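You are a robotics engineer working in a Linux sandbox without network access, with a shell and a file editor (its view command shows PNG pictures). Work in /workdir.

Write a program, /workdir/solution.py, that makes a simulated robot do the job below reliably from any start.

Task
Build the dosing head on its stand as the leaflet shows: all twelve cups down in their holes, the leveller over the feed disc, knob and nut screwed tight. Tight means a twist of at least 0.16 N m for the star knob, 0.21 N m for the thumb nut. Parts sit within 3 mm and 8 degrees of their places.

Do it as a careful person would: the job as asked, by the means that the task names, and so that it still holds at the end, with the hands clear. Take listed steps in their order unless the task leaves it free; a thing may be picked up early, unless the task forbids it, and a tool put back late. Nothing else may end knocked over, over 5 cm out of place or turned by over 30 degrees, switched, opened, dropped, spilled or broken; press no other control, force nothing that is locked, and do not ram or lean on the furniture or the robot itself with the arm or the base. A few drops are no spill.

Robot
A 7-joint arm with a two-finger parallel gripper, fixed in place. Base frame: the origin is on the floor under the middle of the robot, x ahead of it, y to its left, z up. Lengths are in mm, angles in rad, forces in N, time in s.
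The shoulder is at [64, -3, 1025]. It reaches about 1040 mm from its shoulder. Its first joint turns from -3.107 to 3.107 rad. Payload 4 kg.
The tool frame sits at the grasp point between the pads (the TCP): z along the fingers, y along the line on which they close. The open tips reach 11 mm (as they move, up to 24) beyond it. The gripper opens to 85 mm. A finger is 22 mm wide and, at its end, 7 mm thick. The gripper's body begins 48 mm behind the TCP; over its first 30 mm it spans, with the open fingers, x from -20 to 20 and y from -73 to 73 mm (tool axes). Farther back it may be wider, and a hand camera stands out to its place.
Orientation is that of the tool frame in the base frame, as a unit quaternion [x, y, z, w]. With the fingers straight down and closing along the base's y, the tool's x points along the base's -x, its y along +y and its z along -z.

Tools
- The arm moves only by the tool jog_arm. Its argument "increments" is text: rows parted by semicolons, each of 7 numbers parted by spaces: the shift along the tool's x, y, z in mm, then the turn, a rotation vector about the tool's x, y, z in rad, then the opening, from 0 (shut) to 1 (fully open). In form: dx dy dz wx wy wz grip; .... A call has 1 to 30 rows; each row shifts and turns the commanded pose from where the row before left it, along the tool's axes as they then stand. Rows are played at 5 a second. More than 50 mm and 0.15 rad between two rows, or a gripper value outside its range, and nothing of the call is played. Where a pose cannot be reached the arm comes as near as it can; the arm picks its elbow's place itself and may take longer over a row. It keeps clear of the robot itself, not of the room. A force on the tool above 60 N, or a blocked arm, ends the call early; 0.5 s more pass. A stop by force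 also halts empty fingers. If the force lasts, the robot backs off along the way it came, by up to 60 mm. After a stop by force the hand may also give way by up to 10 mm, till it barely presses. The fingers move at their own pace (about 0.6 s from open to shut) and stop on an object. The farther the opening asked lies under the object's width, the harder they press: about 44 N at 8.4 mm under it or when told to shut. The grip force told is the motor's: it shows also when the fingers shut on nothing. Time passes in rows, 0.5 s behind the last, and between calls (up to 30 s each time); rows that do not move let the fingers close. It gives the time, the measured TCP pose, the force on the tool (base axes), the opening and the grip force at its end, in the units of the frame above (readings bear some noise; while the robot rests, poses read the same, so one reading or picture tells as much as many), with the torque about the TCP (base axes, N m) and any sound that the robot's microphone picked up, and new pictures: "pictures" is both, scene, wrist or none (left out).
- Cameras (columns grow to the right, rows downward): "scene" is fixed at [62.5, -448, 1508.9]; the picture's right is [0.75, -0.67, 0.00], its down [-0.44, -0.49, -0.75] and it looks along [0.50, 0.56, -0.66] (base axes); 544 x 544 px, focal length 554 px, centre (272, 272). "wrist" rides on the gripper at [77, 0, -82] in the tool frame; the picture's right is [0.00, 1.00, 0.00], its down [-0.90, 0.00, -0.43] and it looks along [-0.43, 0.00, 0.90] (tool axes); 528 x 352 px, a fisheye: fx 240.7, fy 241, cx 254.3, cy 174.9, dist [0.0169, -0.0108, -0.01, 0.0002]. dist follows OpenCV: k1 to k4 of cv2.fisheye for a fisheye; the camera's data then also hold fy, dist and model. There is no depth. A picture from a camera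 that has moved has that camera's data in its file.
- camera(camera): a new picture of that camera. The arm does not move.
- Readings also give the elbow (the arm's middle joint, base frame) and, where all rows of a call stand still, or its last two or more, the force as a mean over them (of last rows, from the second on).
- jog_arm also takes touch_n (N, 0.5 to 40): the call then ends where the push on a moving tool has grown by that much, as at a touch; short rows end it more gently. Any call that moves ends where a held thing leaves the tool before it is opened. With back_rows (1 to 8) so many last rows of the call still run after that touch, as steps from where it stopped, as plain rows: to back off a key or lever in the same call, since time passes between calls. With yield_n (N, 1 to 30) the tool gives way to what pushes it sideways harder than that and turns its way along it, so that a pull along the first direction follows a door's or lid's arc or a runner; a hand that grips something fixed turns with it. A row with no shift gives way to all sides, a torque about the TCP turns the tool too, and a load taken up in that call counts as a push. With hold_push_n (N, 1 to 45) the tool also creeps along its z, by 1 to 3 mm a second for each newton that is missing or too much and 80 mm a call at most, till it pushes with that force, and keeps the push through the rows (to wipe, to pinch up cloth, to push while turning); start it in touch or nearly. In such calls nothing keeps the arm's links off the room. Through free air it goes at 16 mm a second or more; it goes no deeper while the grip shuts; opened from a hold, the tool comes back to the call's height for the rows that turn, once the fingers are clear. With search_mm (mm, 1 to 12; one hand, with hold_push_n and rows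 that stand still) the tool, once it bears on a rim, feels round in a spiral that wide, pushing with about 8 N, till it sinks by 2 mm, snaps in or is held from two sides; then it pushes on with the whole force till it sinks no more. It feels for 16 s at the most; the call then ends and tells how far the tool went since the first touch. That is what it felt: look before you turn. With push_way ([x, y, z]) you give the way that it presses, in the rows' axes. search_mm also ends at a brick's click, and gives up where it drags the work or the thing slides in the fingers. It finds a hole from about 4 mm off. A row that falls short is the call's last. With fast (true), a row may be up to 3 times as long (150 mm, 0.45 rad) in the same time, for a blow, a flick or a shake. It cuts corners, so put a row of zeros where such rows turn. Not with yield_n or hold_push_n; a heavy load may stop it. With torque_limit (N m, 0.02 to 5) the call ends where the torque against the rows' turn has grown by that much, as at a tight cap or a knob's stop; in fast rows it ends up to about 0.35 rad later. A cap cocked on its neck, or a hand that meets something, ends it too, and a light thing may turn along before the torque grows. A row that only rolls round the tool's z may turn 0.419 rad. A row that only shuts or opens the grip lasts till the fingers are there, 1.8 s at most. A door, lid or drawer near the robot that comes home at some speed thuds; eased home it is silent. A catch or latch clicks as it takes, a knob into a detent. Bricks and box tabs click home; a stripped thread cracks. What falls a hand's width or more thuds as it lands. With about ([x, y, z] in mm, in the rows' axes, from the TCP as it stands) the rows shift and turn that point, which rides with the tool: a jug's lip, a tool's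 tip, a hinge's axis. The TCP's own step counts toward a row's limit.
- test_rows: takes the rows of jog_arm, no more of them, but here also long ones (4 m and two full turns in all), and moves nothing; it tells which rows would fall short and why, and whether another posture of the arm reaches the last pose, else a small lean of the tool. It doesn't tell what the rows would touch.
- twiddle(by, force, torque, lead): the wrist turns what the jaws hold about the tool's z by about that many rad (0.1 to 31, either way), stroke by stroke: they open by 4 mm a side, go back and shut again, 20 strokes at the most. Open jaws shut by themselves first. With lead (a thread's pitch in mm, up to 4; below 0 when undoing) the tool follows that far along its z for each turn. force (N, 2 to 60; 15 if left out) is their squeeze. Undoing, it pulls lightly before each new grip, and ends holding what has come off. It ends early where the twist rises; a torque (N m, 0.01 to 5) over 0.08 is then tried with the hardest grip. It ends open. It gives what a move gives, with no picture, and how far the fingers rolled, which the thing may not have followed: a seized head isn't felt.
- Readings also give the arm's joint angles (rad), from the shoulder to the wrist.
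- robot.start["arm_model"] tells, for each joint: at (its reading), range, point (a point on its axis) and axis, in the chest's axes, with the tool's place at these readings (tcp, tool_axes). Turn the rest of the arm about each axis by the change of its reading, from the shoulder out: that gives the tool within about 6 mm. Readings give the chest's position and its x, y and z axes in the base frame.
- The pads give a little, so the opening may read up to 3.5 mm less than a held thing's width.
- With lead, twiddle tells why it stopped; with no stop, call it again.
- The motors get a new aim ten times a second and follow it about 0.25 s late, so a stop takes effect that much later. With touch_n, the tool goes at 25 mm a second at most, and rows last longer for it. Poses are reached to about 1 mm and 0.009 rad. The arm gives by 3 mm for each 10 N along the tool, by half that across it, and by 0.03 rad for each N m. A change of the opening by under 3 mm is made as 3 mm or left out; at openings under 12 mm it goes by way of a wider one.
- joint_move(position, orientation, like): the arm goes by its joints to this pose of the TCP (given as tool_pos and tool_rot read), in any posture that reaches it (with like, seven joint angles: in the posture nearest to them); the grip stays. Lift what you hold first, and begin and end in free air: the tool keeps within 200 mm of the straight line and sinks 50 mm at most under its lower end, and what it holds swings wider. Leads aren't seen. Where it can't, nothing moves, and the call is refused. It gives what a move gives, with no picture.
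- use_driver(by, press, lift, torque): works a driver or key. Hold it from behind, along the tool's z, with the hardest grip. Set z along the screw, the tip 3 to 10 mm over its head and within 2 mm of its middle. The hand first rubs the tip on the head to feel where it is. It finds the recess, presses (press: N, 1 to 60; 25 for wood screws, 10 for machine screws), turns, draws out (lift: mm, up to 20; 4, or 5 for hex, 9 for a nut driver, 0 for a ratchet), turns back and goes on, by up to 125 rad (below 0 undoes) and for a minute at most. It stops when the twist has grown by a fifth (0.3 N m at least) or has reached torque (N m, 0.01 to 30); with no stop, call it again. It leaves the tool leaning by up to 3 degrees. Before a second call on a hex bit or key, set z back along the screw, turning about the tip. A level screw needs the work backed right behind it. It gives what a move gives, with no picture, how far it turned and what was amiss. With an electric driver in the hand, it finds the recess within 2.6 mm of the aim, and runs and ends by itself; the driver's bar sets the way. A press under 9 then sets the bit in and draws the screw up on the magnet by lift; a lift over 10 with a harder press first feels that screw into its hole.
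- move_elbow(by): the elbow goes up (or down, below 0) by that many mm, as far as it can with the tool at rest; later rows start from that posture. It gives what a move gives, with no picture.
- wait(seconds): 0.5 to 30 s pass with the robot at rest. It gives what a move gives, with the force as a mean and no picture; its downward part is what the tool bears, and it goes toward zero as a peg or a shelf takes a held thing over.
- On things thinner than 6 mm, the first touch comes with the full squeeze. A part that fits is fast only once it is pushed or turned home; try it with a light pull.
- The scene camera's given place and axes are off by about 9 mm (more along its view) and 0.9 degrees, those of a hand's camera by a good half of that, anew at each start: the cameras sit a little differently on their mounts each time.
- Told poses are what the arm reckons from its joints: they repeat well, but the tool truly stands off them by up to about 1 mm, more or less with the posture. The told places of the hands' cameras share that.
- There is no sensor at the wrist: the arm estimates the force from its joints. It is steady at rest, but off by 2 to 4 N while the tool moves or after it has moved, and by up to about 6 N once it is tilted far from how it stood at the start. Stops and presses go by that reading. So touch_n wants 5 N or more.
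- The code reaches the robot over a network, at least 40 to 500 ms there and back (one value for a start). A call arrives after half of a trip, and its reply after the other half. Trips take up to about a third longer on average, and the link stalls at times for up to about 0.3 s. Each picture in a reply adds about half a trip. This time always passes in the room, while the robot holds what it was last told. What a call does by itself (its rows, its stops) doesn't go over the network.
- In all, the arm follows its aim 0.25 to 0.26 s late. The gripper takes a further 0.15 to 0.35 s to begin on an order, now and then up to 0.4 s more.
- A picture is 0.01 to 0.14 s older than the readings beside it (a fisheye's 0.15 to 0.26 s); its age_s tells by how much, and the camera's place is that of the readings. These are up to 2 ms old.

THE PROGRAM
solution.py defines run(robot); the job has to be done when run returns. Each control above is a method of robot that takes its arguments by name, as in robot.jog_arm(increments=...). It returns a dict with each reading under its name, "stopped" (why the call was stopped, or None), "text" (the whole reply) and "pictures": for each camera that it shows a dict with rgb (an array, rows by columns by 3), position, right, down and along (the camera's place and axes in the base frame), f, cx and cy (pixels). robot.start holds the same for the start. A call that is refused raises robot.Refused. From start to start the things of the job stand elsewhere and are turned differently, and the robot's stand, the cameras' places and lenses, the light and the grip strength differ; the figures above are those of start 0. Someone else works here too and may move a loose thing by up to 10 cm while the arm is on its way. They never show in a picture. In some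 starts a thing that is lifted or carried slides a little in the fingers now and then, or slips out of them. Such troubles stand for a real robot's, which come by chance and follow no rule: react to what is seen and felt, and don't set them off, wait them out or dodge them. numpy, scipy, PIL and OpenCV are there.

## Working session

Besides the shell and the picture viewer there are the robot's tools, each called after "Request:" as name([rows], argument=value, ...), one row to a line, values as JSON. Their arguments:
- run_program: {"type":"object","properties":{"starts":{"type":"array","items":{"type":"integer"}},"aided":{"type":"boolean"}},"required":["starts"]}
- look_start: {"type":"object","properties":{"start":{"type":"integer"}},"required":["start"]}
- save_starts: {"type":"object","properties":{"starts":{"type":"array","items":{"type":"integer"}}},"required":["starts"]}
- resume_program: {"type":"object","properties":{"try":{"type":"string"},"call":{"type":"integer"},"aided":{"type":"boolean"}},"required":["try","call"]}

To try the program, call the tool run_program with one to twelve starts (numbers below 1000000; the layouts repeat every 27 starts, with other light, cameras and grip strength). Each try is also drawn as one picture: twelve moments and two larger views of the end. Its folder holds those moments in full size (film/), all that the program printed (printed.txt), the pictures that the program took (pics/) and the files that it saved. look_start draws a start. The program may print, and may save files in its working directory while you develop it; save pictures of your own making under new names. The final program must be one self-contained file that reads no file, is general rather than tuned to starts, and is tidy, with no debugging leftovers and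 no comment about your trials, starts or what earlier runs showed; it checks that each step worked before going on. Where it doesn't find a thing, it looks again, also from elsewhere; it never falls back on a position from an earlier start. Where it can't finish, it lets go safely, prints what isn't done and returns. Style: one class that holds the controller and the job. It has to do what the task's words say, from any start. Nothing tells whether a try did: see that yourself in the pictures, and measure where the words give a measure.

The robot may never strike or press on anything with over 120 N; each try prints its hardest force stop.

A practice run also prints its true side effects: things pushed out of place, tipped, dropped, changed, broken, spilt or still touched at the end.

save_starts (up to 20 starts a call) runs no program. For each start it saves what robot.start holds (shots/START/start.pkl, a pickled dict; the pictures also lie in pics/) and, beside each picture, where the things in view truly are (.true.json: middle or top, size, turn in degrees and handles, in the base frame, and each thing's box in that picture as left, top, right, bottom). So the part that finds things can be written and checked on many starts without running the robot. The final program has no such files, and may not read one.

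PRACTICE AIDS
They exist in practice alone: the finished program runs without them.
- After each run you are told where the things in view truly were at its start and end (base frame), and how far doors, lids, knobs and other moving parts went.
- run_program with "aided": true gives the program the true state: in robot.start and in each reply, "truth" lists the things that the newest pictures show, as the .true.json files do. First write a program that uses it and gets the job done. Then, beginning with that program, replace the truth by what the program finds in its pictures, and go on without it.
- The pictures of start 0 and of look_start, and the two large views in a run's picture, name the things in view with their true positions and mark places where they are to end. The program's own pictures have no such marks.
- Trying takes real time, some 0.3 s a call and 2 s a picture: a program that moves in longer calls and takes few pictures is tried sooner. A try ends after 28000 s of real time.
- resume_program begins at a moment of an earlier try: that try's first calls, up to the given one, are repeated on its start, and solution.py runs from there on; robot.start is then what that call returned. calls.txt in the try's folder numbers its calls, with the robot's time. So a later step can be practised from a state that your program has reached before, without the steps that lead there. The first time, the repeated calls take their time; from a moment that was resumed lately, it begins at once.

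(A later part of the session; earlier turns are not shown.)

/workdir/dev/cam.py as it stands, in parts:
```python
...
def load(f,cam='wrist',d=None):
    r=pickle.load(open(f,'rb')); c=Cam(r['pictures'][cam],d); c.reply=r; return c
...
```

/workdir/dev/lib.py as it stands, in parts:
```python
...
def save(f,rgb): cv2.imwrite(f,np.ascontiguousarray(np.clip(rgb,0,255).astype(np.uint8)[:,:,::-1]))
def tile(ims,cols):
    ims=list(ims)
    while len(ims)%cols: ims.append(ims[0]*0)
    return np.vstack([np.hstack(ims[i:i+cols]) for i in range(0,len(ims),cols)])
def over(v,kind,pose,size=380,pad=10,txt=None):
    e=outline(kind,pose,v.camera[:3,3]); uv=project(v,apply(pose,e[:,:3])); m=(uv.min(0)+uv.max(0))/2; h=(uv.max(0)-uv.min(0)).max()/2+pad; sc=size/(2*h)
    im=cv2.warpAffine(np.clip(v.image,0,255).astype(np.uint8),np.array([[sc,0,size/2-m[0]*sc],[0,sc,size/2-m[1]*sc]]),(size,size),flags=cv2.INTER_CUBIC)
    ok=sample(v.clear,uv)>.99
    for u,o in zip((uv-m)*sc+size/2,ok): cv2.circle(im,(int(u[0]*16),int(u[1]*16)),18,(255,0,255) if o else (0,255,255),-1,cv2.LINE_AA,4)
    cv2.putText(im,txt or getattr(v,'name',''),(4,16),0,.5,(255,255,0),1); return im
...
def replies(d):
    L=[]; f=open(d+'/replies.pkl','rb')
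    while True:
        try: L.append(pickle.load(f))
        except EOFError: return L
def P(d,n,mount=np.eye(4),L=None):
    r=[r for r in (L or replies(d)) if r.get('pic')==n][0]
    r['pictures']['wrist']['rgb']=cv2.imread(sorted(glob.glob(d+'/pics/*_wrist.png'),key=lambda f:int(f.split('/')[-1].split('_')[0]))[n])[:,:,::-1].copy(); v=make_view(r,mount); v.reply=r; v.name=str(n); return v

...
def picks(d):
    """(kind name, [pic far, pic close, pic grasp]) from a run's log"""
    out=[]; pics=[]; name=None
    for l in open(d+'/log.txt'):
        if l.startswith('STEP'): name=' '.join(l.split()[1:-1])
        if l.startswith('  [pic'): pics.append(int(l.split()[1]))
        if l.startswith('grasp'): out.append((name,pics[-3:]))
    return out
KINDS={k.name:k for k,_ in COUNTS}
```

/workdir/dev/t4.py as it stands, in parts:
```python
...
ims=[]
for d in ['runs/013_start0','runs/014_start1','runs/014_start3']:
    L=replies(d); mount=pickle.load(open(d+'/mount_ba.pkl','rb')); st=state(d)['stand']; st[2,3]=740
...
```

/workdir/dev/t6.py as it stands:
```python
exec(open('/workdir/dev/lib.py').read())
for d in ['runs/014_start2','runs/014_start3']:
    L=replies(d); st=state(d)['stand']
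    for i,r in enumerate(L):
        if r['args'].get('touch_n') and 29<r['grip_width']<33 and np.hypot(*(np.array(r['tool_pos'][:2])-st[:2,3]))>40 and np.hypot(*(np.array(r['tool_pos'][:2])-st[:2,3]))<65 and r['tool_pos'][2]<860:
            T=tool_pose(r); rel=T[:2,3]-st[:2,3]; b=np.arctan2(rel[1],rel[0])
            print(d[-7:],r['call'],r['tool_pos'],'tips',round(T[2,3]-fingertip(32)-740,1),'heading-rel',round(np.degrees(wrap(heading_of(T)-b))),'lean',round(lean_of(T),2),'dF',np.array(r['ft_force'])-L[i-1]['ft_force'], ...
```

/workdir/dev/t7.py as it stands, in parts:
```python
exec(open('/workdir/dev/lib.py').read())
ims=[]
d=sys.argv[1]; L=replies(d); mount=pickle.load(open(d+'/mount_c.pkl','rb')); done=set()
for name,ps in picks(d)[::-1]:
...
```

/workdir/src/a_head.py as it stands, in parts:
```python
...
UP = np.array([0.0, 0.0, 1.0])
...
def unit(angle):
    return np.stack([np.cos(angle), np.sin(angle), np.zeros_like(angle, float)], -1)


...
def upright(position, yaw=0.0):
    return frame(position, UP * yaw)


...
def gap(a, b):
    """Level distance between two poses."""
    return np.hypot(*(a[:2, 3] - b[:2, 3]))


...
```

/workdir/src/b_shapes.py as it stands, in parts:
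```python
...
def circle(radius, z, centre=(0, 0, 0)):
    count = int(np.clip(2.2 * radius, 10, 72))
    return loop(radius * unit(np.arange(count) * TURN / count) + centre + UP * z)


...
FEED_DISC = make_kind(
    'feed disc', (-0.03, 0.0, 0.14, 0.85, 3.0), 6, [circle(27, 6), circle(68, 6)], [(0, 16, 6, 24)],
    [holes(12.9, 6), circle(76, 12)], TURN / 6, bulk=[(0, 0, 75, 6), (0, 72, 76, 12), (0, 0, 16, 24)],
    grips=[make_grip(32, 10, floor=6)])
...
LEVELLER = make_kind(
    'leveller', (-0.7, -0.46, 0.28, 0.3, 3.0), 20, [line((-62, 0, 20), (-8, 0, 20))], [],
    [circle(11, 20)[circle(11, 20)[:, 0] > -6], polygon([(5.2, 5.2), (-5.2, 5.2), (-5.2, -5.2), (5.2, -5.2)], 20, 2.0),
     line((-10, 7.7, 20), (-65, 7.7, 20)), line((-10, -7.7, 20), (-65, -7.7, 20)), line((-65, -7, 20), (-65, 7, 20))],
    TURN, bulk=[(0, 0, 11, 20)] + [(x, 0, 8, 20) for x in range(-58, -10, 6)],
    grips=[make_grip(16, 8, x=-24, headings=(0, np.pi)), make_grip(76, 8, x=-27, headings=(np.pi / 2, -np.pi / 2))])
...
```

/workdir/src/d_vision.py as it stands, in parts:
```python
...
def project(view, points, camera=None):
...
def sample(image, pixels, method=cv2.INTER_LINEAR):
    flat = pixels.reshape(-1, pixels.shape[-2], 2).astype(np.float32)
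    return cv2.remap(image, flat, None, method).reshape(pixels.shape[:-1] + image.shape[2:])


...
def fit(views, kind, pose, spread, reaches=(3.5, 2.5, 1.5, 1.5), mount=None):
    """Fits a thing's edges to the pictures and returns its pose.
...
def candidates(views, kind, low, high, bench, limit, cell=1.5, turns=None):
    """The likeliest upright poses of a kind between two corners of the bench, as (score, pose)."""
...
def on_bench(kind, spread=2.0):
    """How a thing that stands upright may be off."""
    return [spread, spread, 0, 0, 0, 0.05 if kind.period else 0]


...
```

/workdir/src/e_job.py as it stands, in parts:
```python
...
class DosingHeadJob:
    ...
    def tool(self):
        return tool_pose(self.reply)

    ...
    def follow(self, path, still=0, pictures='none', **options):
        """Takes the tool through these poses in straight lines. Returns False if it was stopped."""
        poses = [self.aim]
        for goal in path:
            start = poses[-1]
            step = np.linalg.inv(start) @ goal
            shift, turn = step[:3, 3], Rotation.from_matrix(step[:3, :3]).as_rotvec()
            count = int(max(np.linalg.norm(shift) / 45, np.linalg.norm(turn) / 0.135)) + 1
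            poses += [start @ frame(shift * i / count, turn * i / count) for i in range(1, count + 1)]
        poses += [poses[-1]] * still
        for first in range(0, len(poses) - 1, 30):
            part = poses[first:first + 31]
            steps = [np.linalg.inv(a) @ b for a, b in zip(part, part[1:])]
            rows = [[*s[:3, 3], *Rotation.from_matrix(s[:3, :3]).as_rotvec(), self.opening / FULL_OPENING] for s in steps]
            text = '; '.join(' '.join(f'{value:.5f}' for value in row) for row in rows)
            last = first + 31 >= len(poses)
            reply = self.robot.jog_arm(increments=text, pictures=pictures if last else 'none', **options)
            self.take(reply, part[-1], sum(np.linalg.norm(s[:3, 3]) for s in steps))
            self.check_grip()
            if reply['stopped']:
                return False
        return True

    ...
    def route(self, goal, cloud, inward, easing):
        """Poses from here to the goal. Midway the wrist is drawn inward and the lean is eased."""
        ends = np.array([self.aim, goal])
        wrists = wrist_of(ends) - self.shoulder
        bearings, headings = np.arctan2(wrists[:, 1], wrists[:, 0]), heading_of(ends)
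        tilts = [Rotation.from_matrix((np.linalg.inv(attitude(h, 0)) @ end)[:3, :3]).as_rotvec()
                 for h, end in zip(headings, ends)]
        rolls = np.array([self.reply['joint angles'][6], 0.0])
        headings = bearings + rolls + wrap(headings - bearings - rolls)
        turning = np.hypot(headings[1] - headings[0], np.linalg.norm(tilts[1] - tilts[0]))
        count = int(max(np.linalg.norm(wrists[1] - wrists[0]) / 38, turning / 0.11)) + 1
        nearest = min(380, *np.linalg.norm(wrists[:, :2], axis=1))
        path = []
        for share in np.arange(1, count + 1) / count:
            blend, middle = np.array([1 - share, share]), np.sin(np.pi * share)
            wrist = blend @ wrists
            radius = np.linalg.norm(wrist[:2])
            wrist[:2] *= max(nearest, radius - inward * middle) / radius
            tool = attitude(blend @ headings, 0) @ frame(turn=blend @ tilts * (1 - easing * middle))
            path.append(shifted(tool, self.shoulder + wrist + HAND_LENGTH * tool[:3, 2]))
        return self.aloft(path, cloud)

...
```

View /workdir/v/a.png

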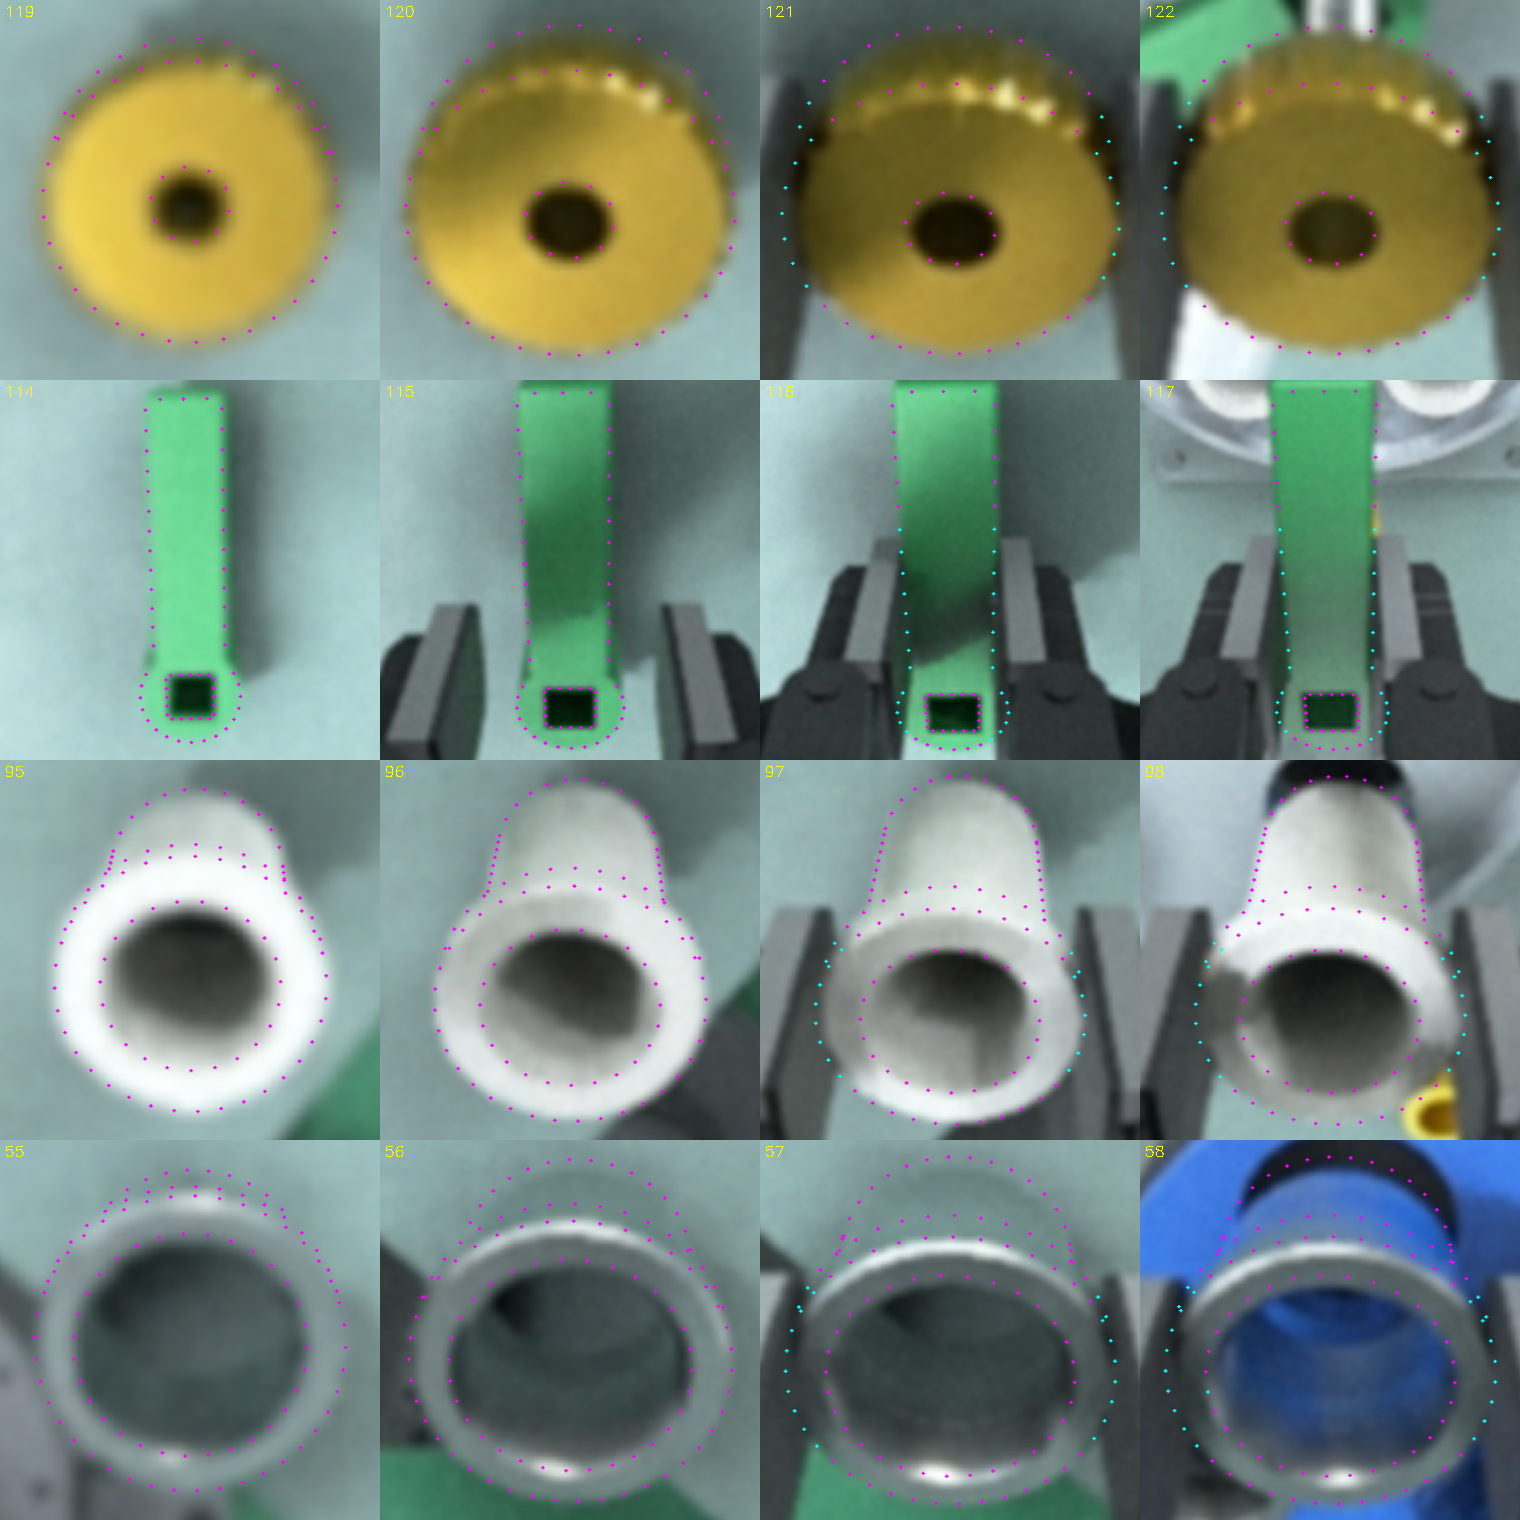

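```bash
cd /workdir && cat > dev/t8.py <<'E'
exec(open('/workdir/dev/lib.py').read())
runs=['runs/013_start0','runs/014_start1','runs/014_start2','runs/014_start3','runs/014_start11']
data={}
for d in runs:
    L=replies(d); mount=pickle.load(open(d+'/mount_c.pkl','rb'))
    for name,ps in picks(d):
        k=KINDS[name]; vs=[P(d,n,mount,L) for n in ps]
        c=min(candidates(vs[:1],k,vs[2].tool[:2,3]-50,vs[2].tool[:2,3]+50,740,3),key=lambda c:gap(c[1],vs[2].tool))[1]
        p=fit(vs[:2],k,c,on_bench(k))
        T=[[t for t in v.reply['truth'] if name in t['name'] and np.hypot(*(t['centre'][:2]-p[:2,3]))<(40 if k is LEVELLER else 5)] for v in vs]
        for v in vs:
            v.reply=None; v.image=v.image.astype(np.float16); v.field=v.field.astype(np.float16)
        data.setdefault(name,[]).append((vs,p,[t and t[0] for t in T]))
pickle.dump(data,open('v/pickdata.pkl','wb'))
E
python3 dev/t8.py; cat > dev/t9.py <<'E'
exec(open('/workdir/dev/lib.py').read())
data=pickle.load(open('v/pickdata.pkl','rb'))
for items in data.values():
    for vs,p,T in items:
        for v in vs: v.image=v.image.astype(np.float32); v.field=v.field.astype(np.float32)
def maps(name,rs,zs,poses):
    k=KINDS[name]; out=np.zeros((2,len(zs),len(rs))); cnt=out*0
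    a=np.radians(np.arange(-50,51,10))
    for (vs,p,T),p in zip(data[name],poses):
        for v in vs[1:]:
            eye=v.camera[:3,3]-p[:3,3]; b=np.arctan2(eye[1],eye[0])
            for s in (0,1):
                u=unit(a+b+s*np.pi); pts=p[:3,3]+rs[None,:,None,None]*u+zs[:,None,None,None]*UP
                px=project(v,pts); n=project(v,pts+.1*u)-px; n/=np.linalg.norm(n,axis=-1,keepdims=True)
                g=np.sqrt(np.linalg.norm(sample(v.image,px+.35*n,cv2.INTER_CUBIC)-sample(v.image,px-.35*n,cv2.INTER_CUBIC),axis=-1)); c=sample(v.clear,px)
                out[s]+=(g*c).sum(-1); cnt[s]+=c.sum(-1)
    return out/(cnt+1e-3)
if __name__=='__main__':
  for name,zl in (('wide cup',[28]),('narrow cup',[47]),('thumb nut',[16]),('thrust bush',[16]),('dose spacer',[12]),('post sleeve',[26])):
    k=KINDS[name]; poses=[upright((*T[1]['centre'][:2],740)) if T[1] else p for vs,p,T in data[name]]
    rs=np.arange(2,k.radius+22,.1); m=maps(name,rs,np.array(zl,float),poses)
    for s in (0,1):
        y=m[s,0]; print(name,len(poses),'near' if s==0 else 'far ',[(round(float(rs[i]),1),round(float(y[i]),1)) for i in range(1,len(y)-1) if y[i]>y[i-1] and y[i]>=y[i+1] and y[i]>2.6])
E
python3 dev/t9.py
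```

```text
wide cup 30 near [(14.0, 5.2), (17.9, 4.6), (19.3, 4.4)]
wide cup 30 far  [(13.2, 4.4), (13.4, 4.4), (18.6, 3.9)]
narrow cup 30 near [(10.3, 7.4), (16.5, 3.4)]
narrow cup 30 far  [(7.4, 2.9), (10.8, 4.8), (15.6, 4.7)]
thumb nut 4 near [(3.6, 5.6), (13.4, 3.8), (15.3, 4.0), (17.5, 2.7), (17.9, 2.7), (18.8, 2.7)]
thumb nut 4 far  [(4.2, 6.1), (14.3, 4.9), (14.5, 4.9)]
thrust bush 5 near [(10.4, 5.9), (15.8, 4.2), (16.5, 4.4)]
thrust bush 5 far  [(9.9, 4.1), (15.3, 4.6)]
dose spacer 5 near [(9.7, 5.4), (14.8, 3.2), (16.1, 4.3), (20.6, 3.3)]
dose spacer 5 far  [(10.6, 4.8), (15.9, 5.1)]
post sleeve 4 near [(6.8, 7.4), (9.6, 3.4), (11.2, 4.3)]
post sleeve 4 far  [(7.9, 5.3), (11.0, 5.5)]
```

```bash
cd /workdir && cat > dev/t10.py <<'E'
__name__='x'; exec(open('/workdir/dev/t9.py').read())
ims=[]
for vs,p,T in data['feed disc'][1:3]:
    for v in vs[1:]:
        k=SimpleNamespace(**{**vars(FEED_DISC),'edges':np.vstack([FEED_DISC.edges,circle(73,16),circle(76,16)])})
        ims.append(over(v,k,p,760,2))
    print(T[0])
save('v/a.png',tile(ims,2))
print(data['cup disc'][0][2][0],data['wide cup'][0][2][0],data['narrow cup'][0][2][0])
E
python3 dev/t10.py
```

```text
{'name': 'feed disc', 'centre': [556.0, -9.0, 752.0], 'size': [150.0, 148.0, 24.0], 'yaw': -65.0, 'tilt': 0, 'foot_top_z': [740.0, 764.0]}
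{'name': 'feed disc', 'centre': [704.0, 3.0, 752.0], 'size': [150.0, 148.0, 24.0], 'yaw': -9.0, 'tilt': 0, 'foot_top_z': [740.0, 764.0]}
{'name': 'cup disc', 'centre': [686.0, 387.0, 753.0], 'size': [150.0, 148.0, 26.0], 'yaw': 22.0, 'tilt': 0, 'foot_top_z': [740.0, 766.0]} {'name': 'wide cup', 'centre': [521.0, 662.0, 754.0], 'size': [38.0, 38.0, 28.0], 'yaw': 146.0, 'tilt': 0, 'foot_top_z': [740.0, 768.0]} {'name': 'narrow cup', 'centre': [800.0, -170.0, 763.0], 'size': [32.0, 32.0, 47.0], 'yaw': 66.0, 'tilt': 0, 'foot_top_z': [740.0, 787.0]}
```

View /workdir/v/a.png

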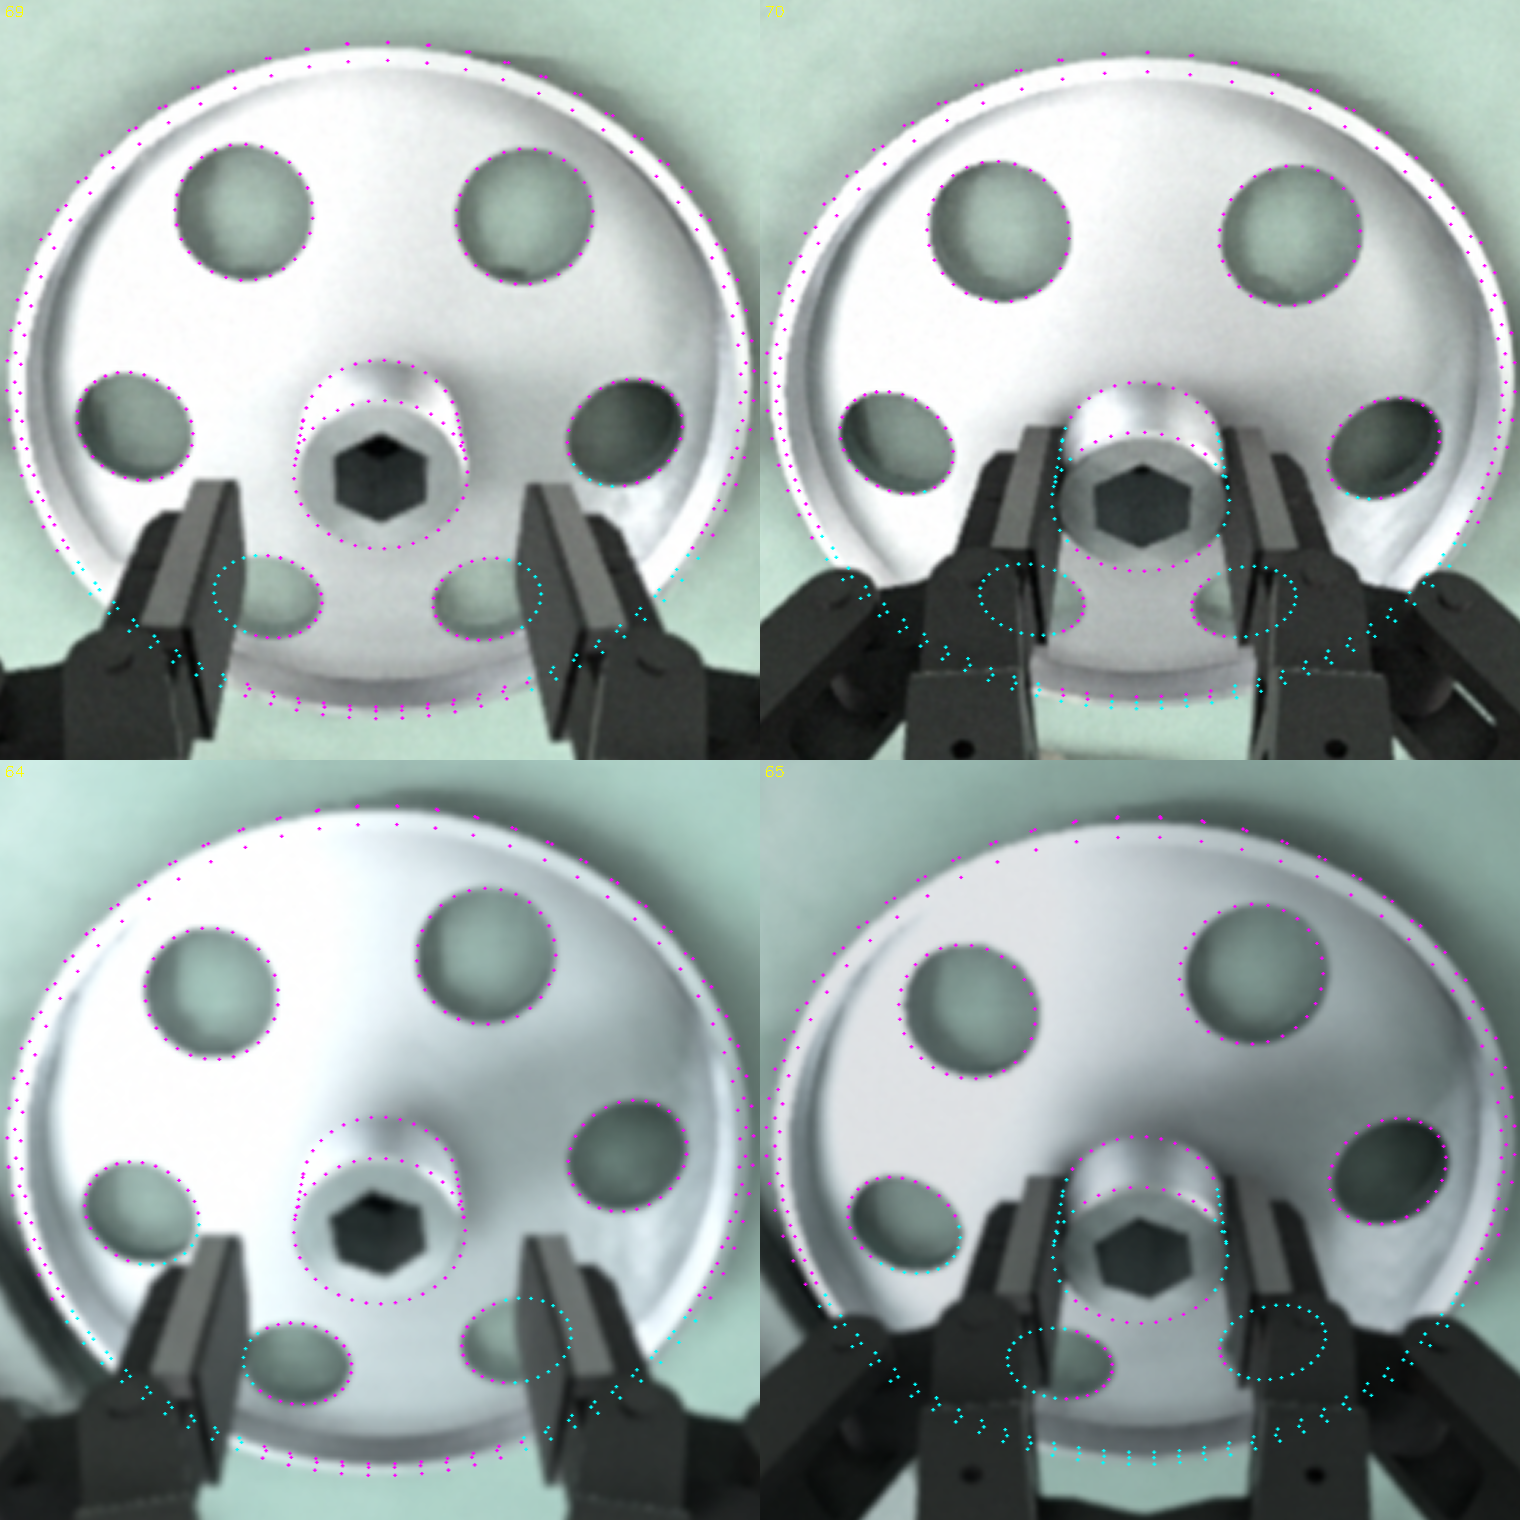

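```bash
cd /workdir && python3 - <<'E'
exec(open('/workdir/dev/lib.py').read())
L=replies('runs/014_start2')
for r in L[272:281]:
    a=dict(r['args']); inc=a.pop('increments','');
    print(r['call'],r['clock'],r['tool_pos'],r['grip_width'],r['ft_force'],r['stopped'],a,np.array([[float(x) for x in row.split()] for row in inc.split(';')]).sum(0), np.array(r['joint angles']))
print(L[10].keys())
for s in (1,2,3,11):
    L=replies(f'runs/014_start{s}'); J=np.array([r['joint angles'] for r in L]); F=np.array([r['ft_force'] for r in L]); print(s,'joint range',J.min(0),J.max(0),'max force',np.linalg.norm(F,axis=1).max())
E
grep -h '^seen' runs/014_start2/log.txt | grep -o "('leveller', [^)]*)" | sort | uniq -c;  grep -h '^seen' runs/014_start1/log.txt | grep -o "('thumb nut', [^)]*)"; grep -h '^seen' runs/014_start*/log.txt | grep -oE "\('[a-z ]*', [^)]*\)" | sed -E "s/\('([a-z ]*)', .*, ([0-9.]*)\)/\1:\2/" | python3 -c "
import sys,collections,numpy as np
D=collections.defaultdict(list)
for l in sys.stdin: a,b=l.strip().split(':'); D[a].append(float(b))
for k,v in D.items(): print(k,len(v),np.percentile(v,[0,5,25,50,100]).round(2))"
```

```text
273 510.8 [692.0, 165.9, 849.7] 31.3 [-3.7, -0.7, 3.6] None {'pictures': 'none', 'touch_n': 7} [-0.07 -0.16 31.53  0.    0.    0.    0.  ] [ 0.23  1.   -0.09  0.87  0.08  1.27 -0.69]
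274 511.5 [691.9, 165.8, 849.5] 31.3 [-4.5, -0.9, 5.2] None {'pictures': 'none', 'touch_n': 13} [-0.05  0.1   0.97 -0.   -0.    0.    0.  ] [ 0.23  1.   -0.09  0.87  0.08  1.27 -0.69]
275 528.3 [687.9, 166.2, 845.0] 30.8 [2.5, 3.4, 5.1] None {'pictures': 'none', 'hold_push_n': 9, 'search_mm': 4} [0. 0. 0. 0. 0. 0. 0.] [ 0.24  0.97 -0.07  0.96  0.09  1.18 -0.68]
276 529.0 [688.9, 165.8, 845.3] 30.8 [2.5, 3.5, 2.8] None {'pictures': 'none', 'touch_n': 7} [ 2.27 -0.16 -1.79 -0.   -0.04  0.02  0.  ] [ 0.23  1.   -0.08  0.89  0.07  1.26 -0.68]
277 531.0 [688.1, 168.6, 845.7] 39.6 [-3.2, 1.8, -1.9] None {'pictures': 'none'} [0.  0.  0.  0.  0.  0.  1.4] [ 0.23  1.   -0.08  0.89  0.07  1.26 -0.68]
278 531.9 [685.8, 162.7, 892.5] 39.6 [-1.6, -2.2, -1.7] None {'pictures': 'none'} [ -0.29   0.16 -52.12   0.     0.     0.     0.94] [ 0.23  0.97 -0.07  0.81  0.07  1.39 -0.68]
279 533.5 [686.3, 162.7, 896.9] 45.5 [-2.1, -1.8, 1.0] None {'pictures': 'none'} [-0.08  0.08 -4.93  0.    0.    0.    0.54] [ 0.23  0.96 -0.07  0.79  0.07  1.41 -0.68]
280 535.4 [493.4, 111.2, 896.5] 45.5 [-2.1, 0.4, 0.9] None {'pictures': 'none'} [-181.73   71.26    2.92    0.01    0.02   -0.66    3.25] [ 0.07  0.51 -0.26  1.73  0.16  0.93 -0.13]
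281 536.3 [493.7, 112.3, 896.2] 45.5 [-1.9, 0.3, 0.9] None {'pictures': 'wrist'} [0.   0.   0.   0.   0.   0.   1.08] [ 0.07  0.51 -0.26  1.72  0.16  0.93 -0.13]
dict_keys(['stopped', 'clock', 'tool_pos', 'tool_rot', 'ft_force', 'torque', 'grip_width', 'grasp_force', 'joint angles', 'elbow', "joints allow a turn about the tool's z of", 'chest position', 'chest axes', 'truth', 'args', 'call', 'name'])
1 joint range [-0.28  0.18 -0.56  0.69 -0.6   0.28 -2.96] [1.78 1.19 1.3  2.36 0.4  1.39 2.35] max force 12.303657992645928
2 joint range [-0.79  0.19 -0.96  0.37 -0.6   0.43 -2.89] [0.85 1.31 0.69 2.05 0.69 1.67 2.16] max force 10.261578825892242
3 joint range [-0.29  0.18 -0.53  0.5  -0.56  0.29 -2.92] [1.61 1.22 0.99 2.27 0.46 1.6  2.35] max force 12.297967311714565
11 joint range [-0.54  0.18 -0.72  0.41 -0.52  0.35 -2.86] [1.13 1.21 0.64 2.1  0.59 1.62 2.26] max force 13.121356637177422
      1 ('leveller', [531.4, 789.3], 0.46)
      1 ('leveller', [590.8, -220.7], 0.44)
      1 ('leveller', [591.5, -220.0], 0.68)
      1 ('leveller', [591.6, -220.6], 0.74)
      1 ('leveller', [591.7, -220.0], 0.79)
      1 ('leveller', [591.8, -220.0], 0.78)
      1 ('leveller', [592.0, -219.1], 0.72)
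('thumb nut', [460.2, 412.1], 0.68)
('thumb nut', [460.9, 411.4], 0.87)
('thumb nut', [460.9, 411.4], 0.9)
('thumb nut', [460.6, 411.4], 0.86)
feed disc 8 [1.75 1.75 1.76 1.79 1.86]
cup disc 12 [1.51 1.54 1.61 1.66 1.76]
narrow cup 79 [0.45 0.5  0.86 0.88 0.93]
dose spacer 12 [0.55 0.67 0.81 0.86 0.91]
wide cup 83 [0.45 0.48 0.7  0.75 0.86]
thrust bush 8 [0.66 0.66 0.68 0.82 0.89]
star knob 22 [0.49 0.54 0.6  0.65 0.78]
post sleeve 19 [0.46 0.49 0.67 0.78 0.88]
leveller 22 [0.44 0.46 0.68 0.74 0.82]
thumb nut 22 [0.49 0.6  0.72 0.84 0.9 ]
```

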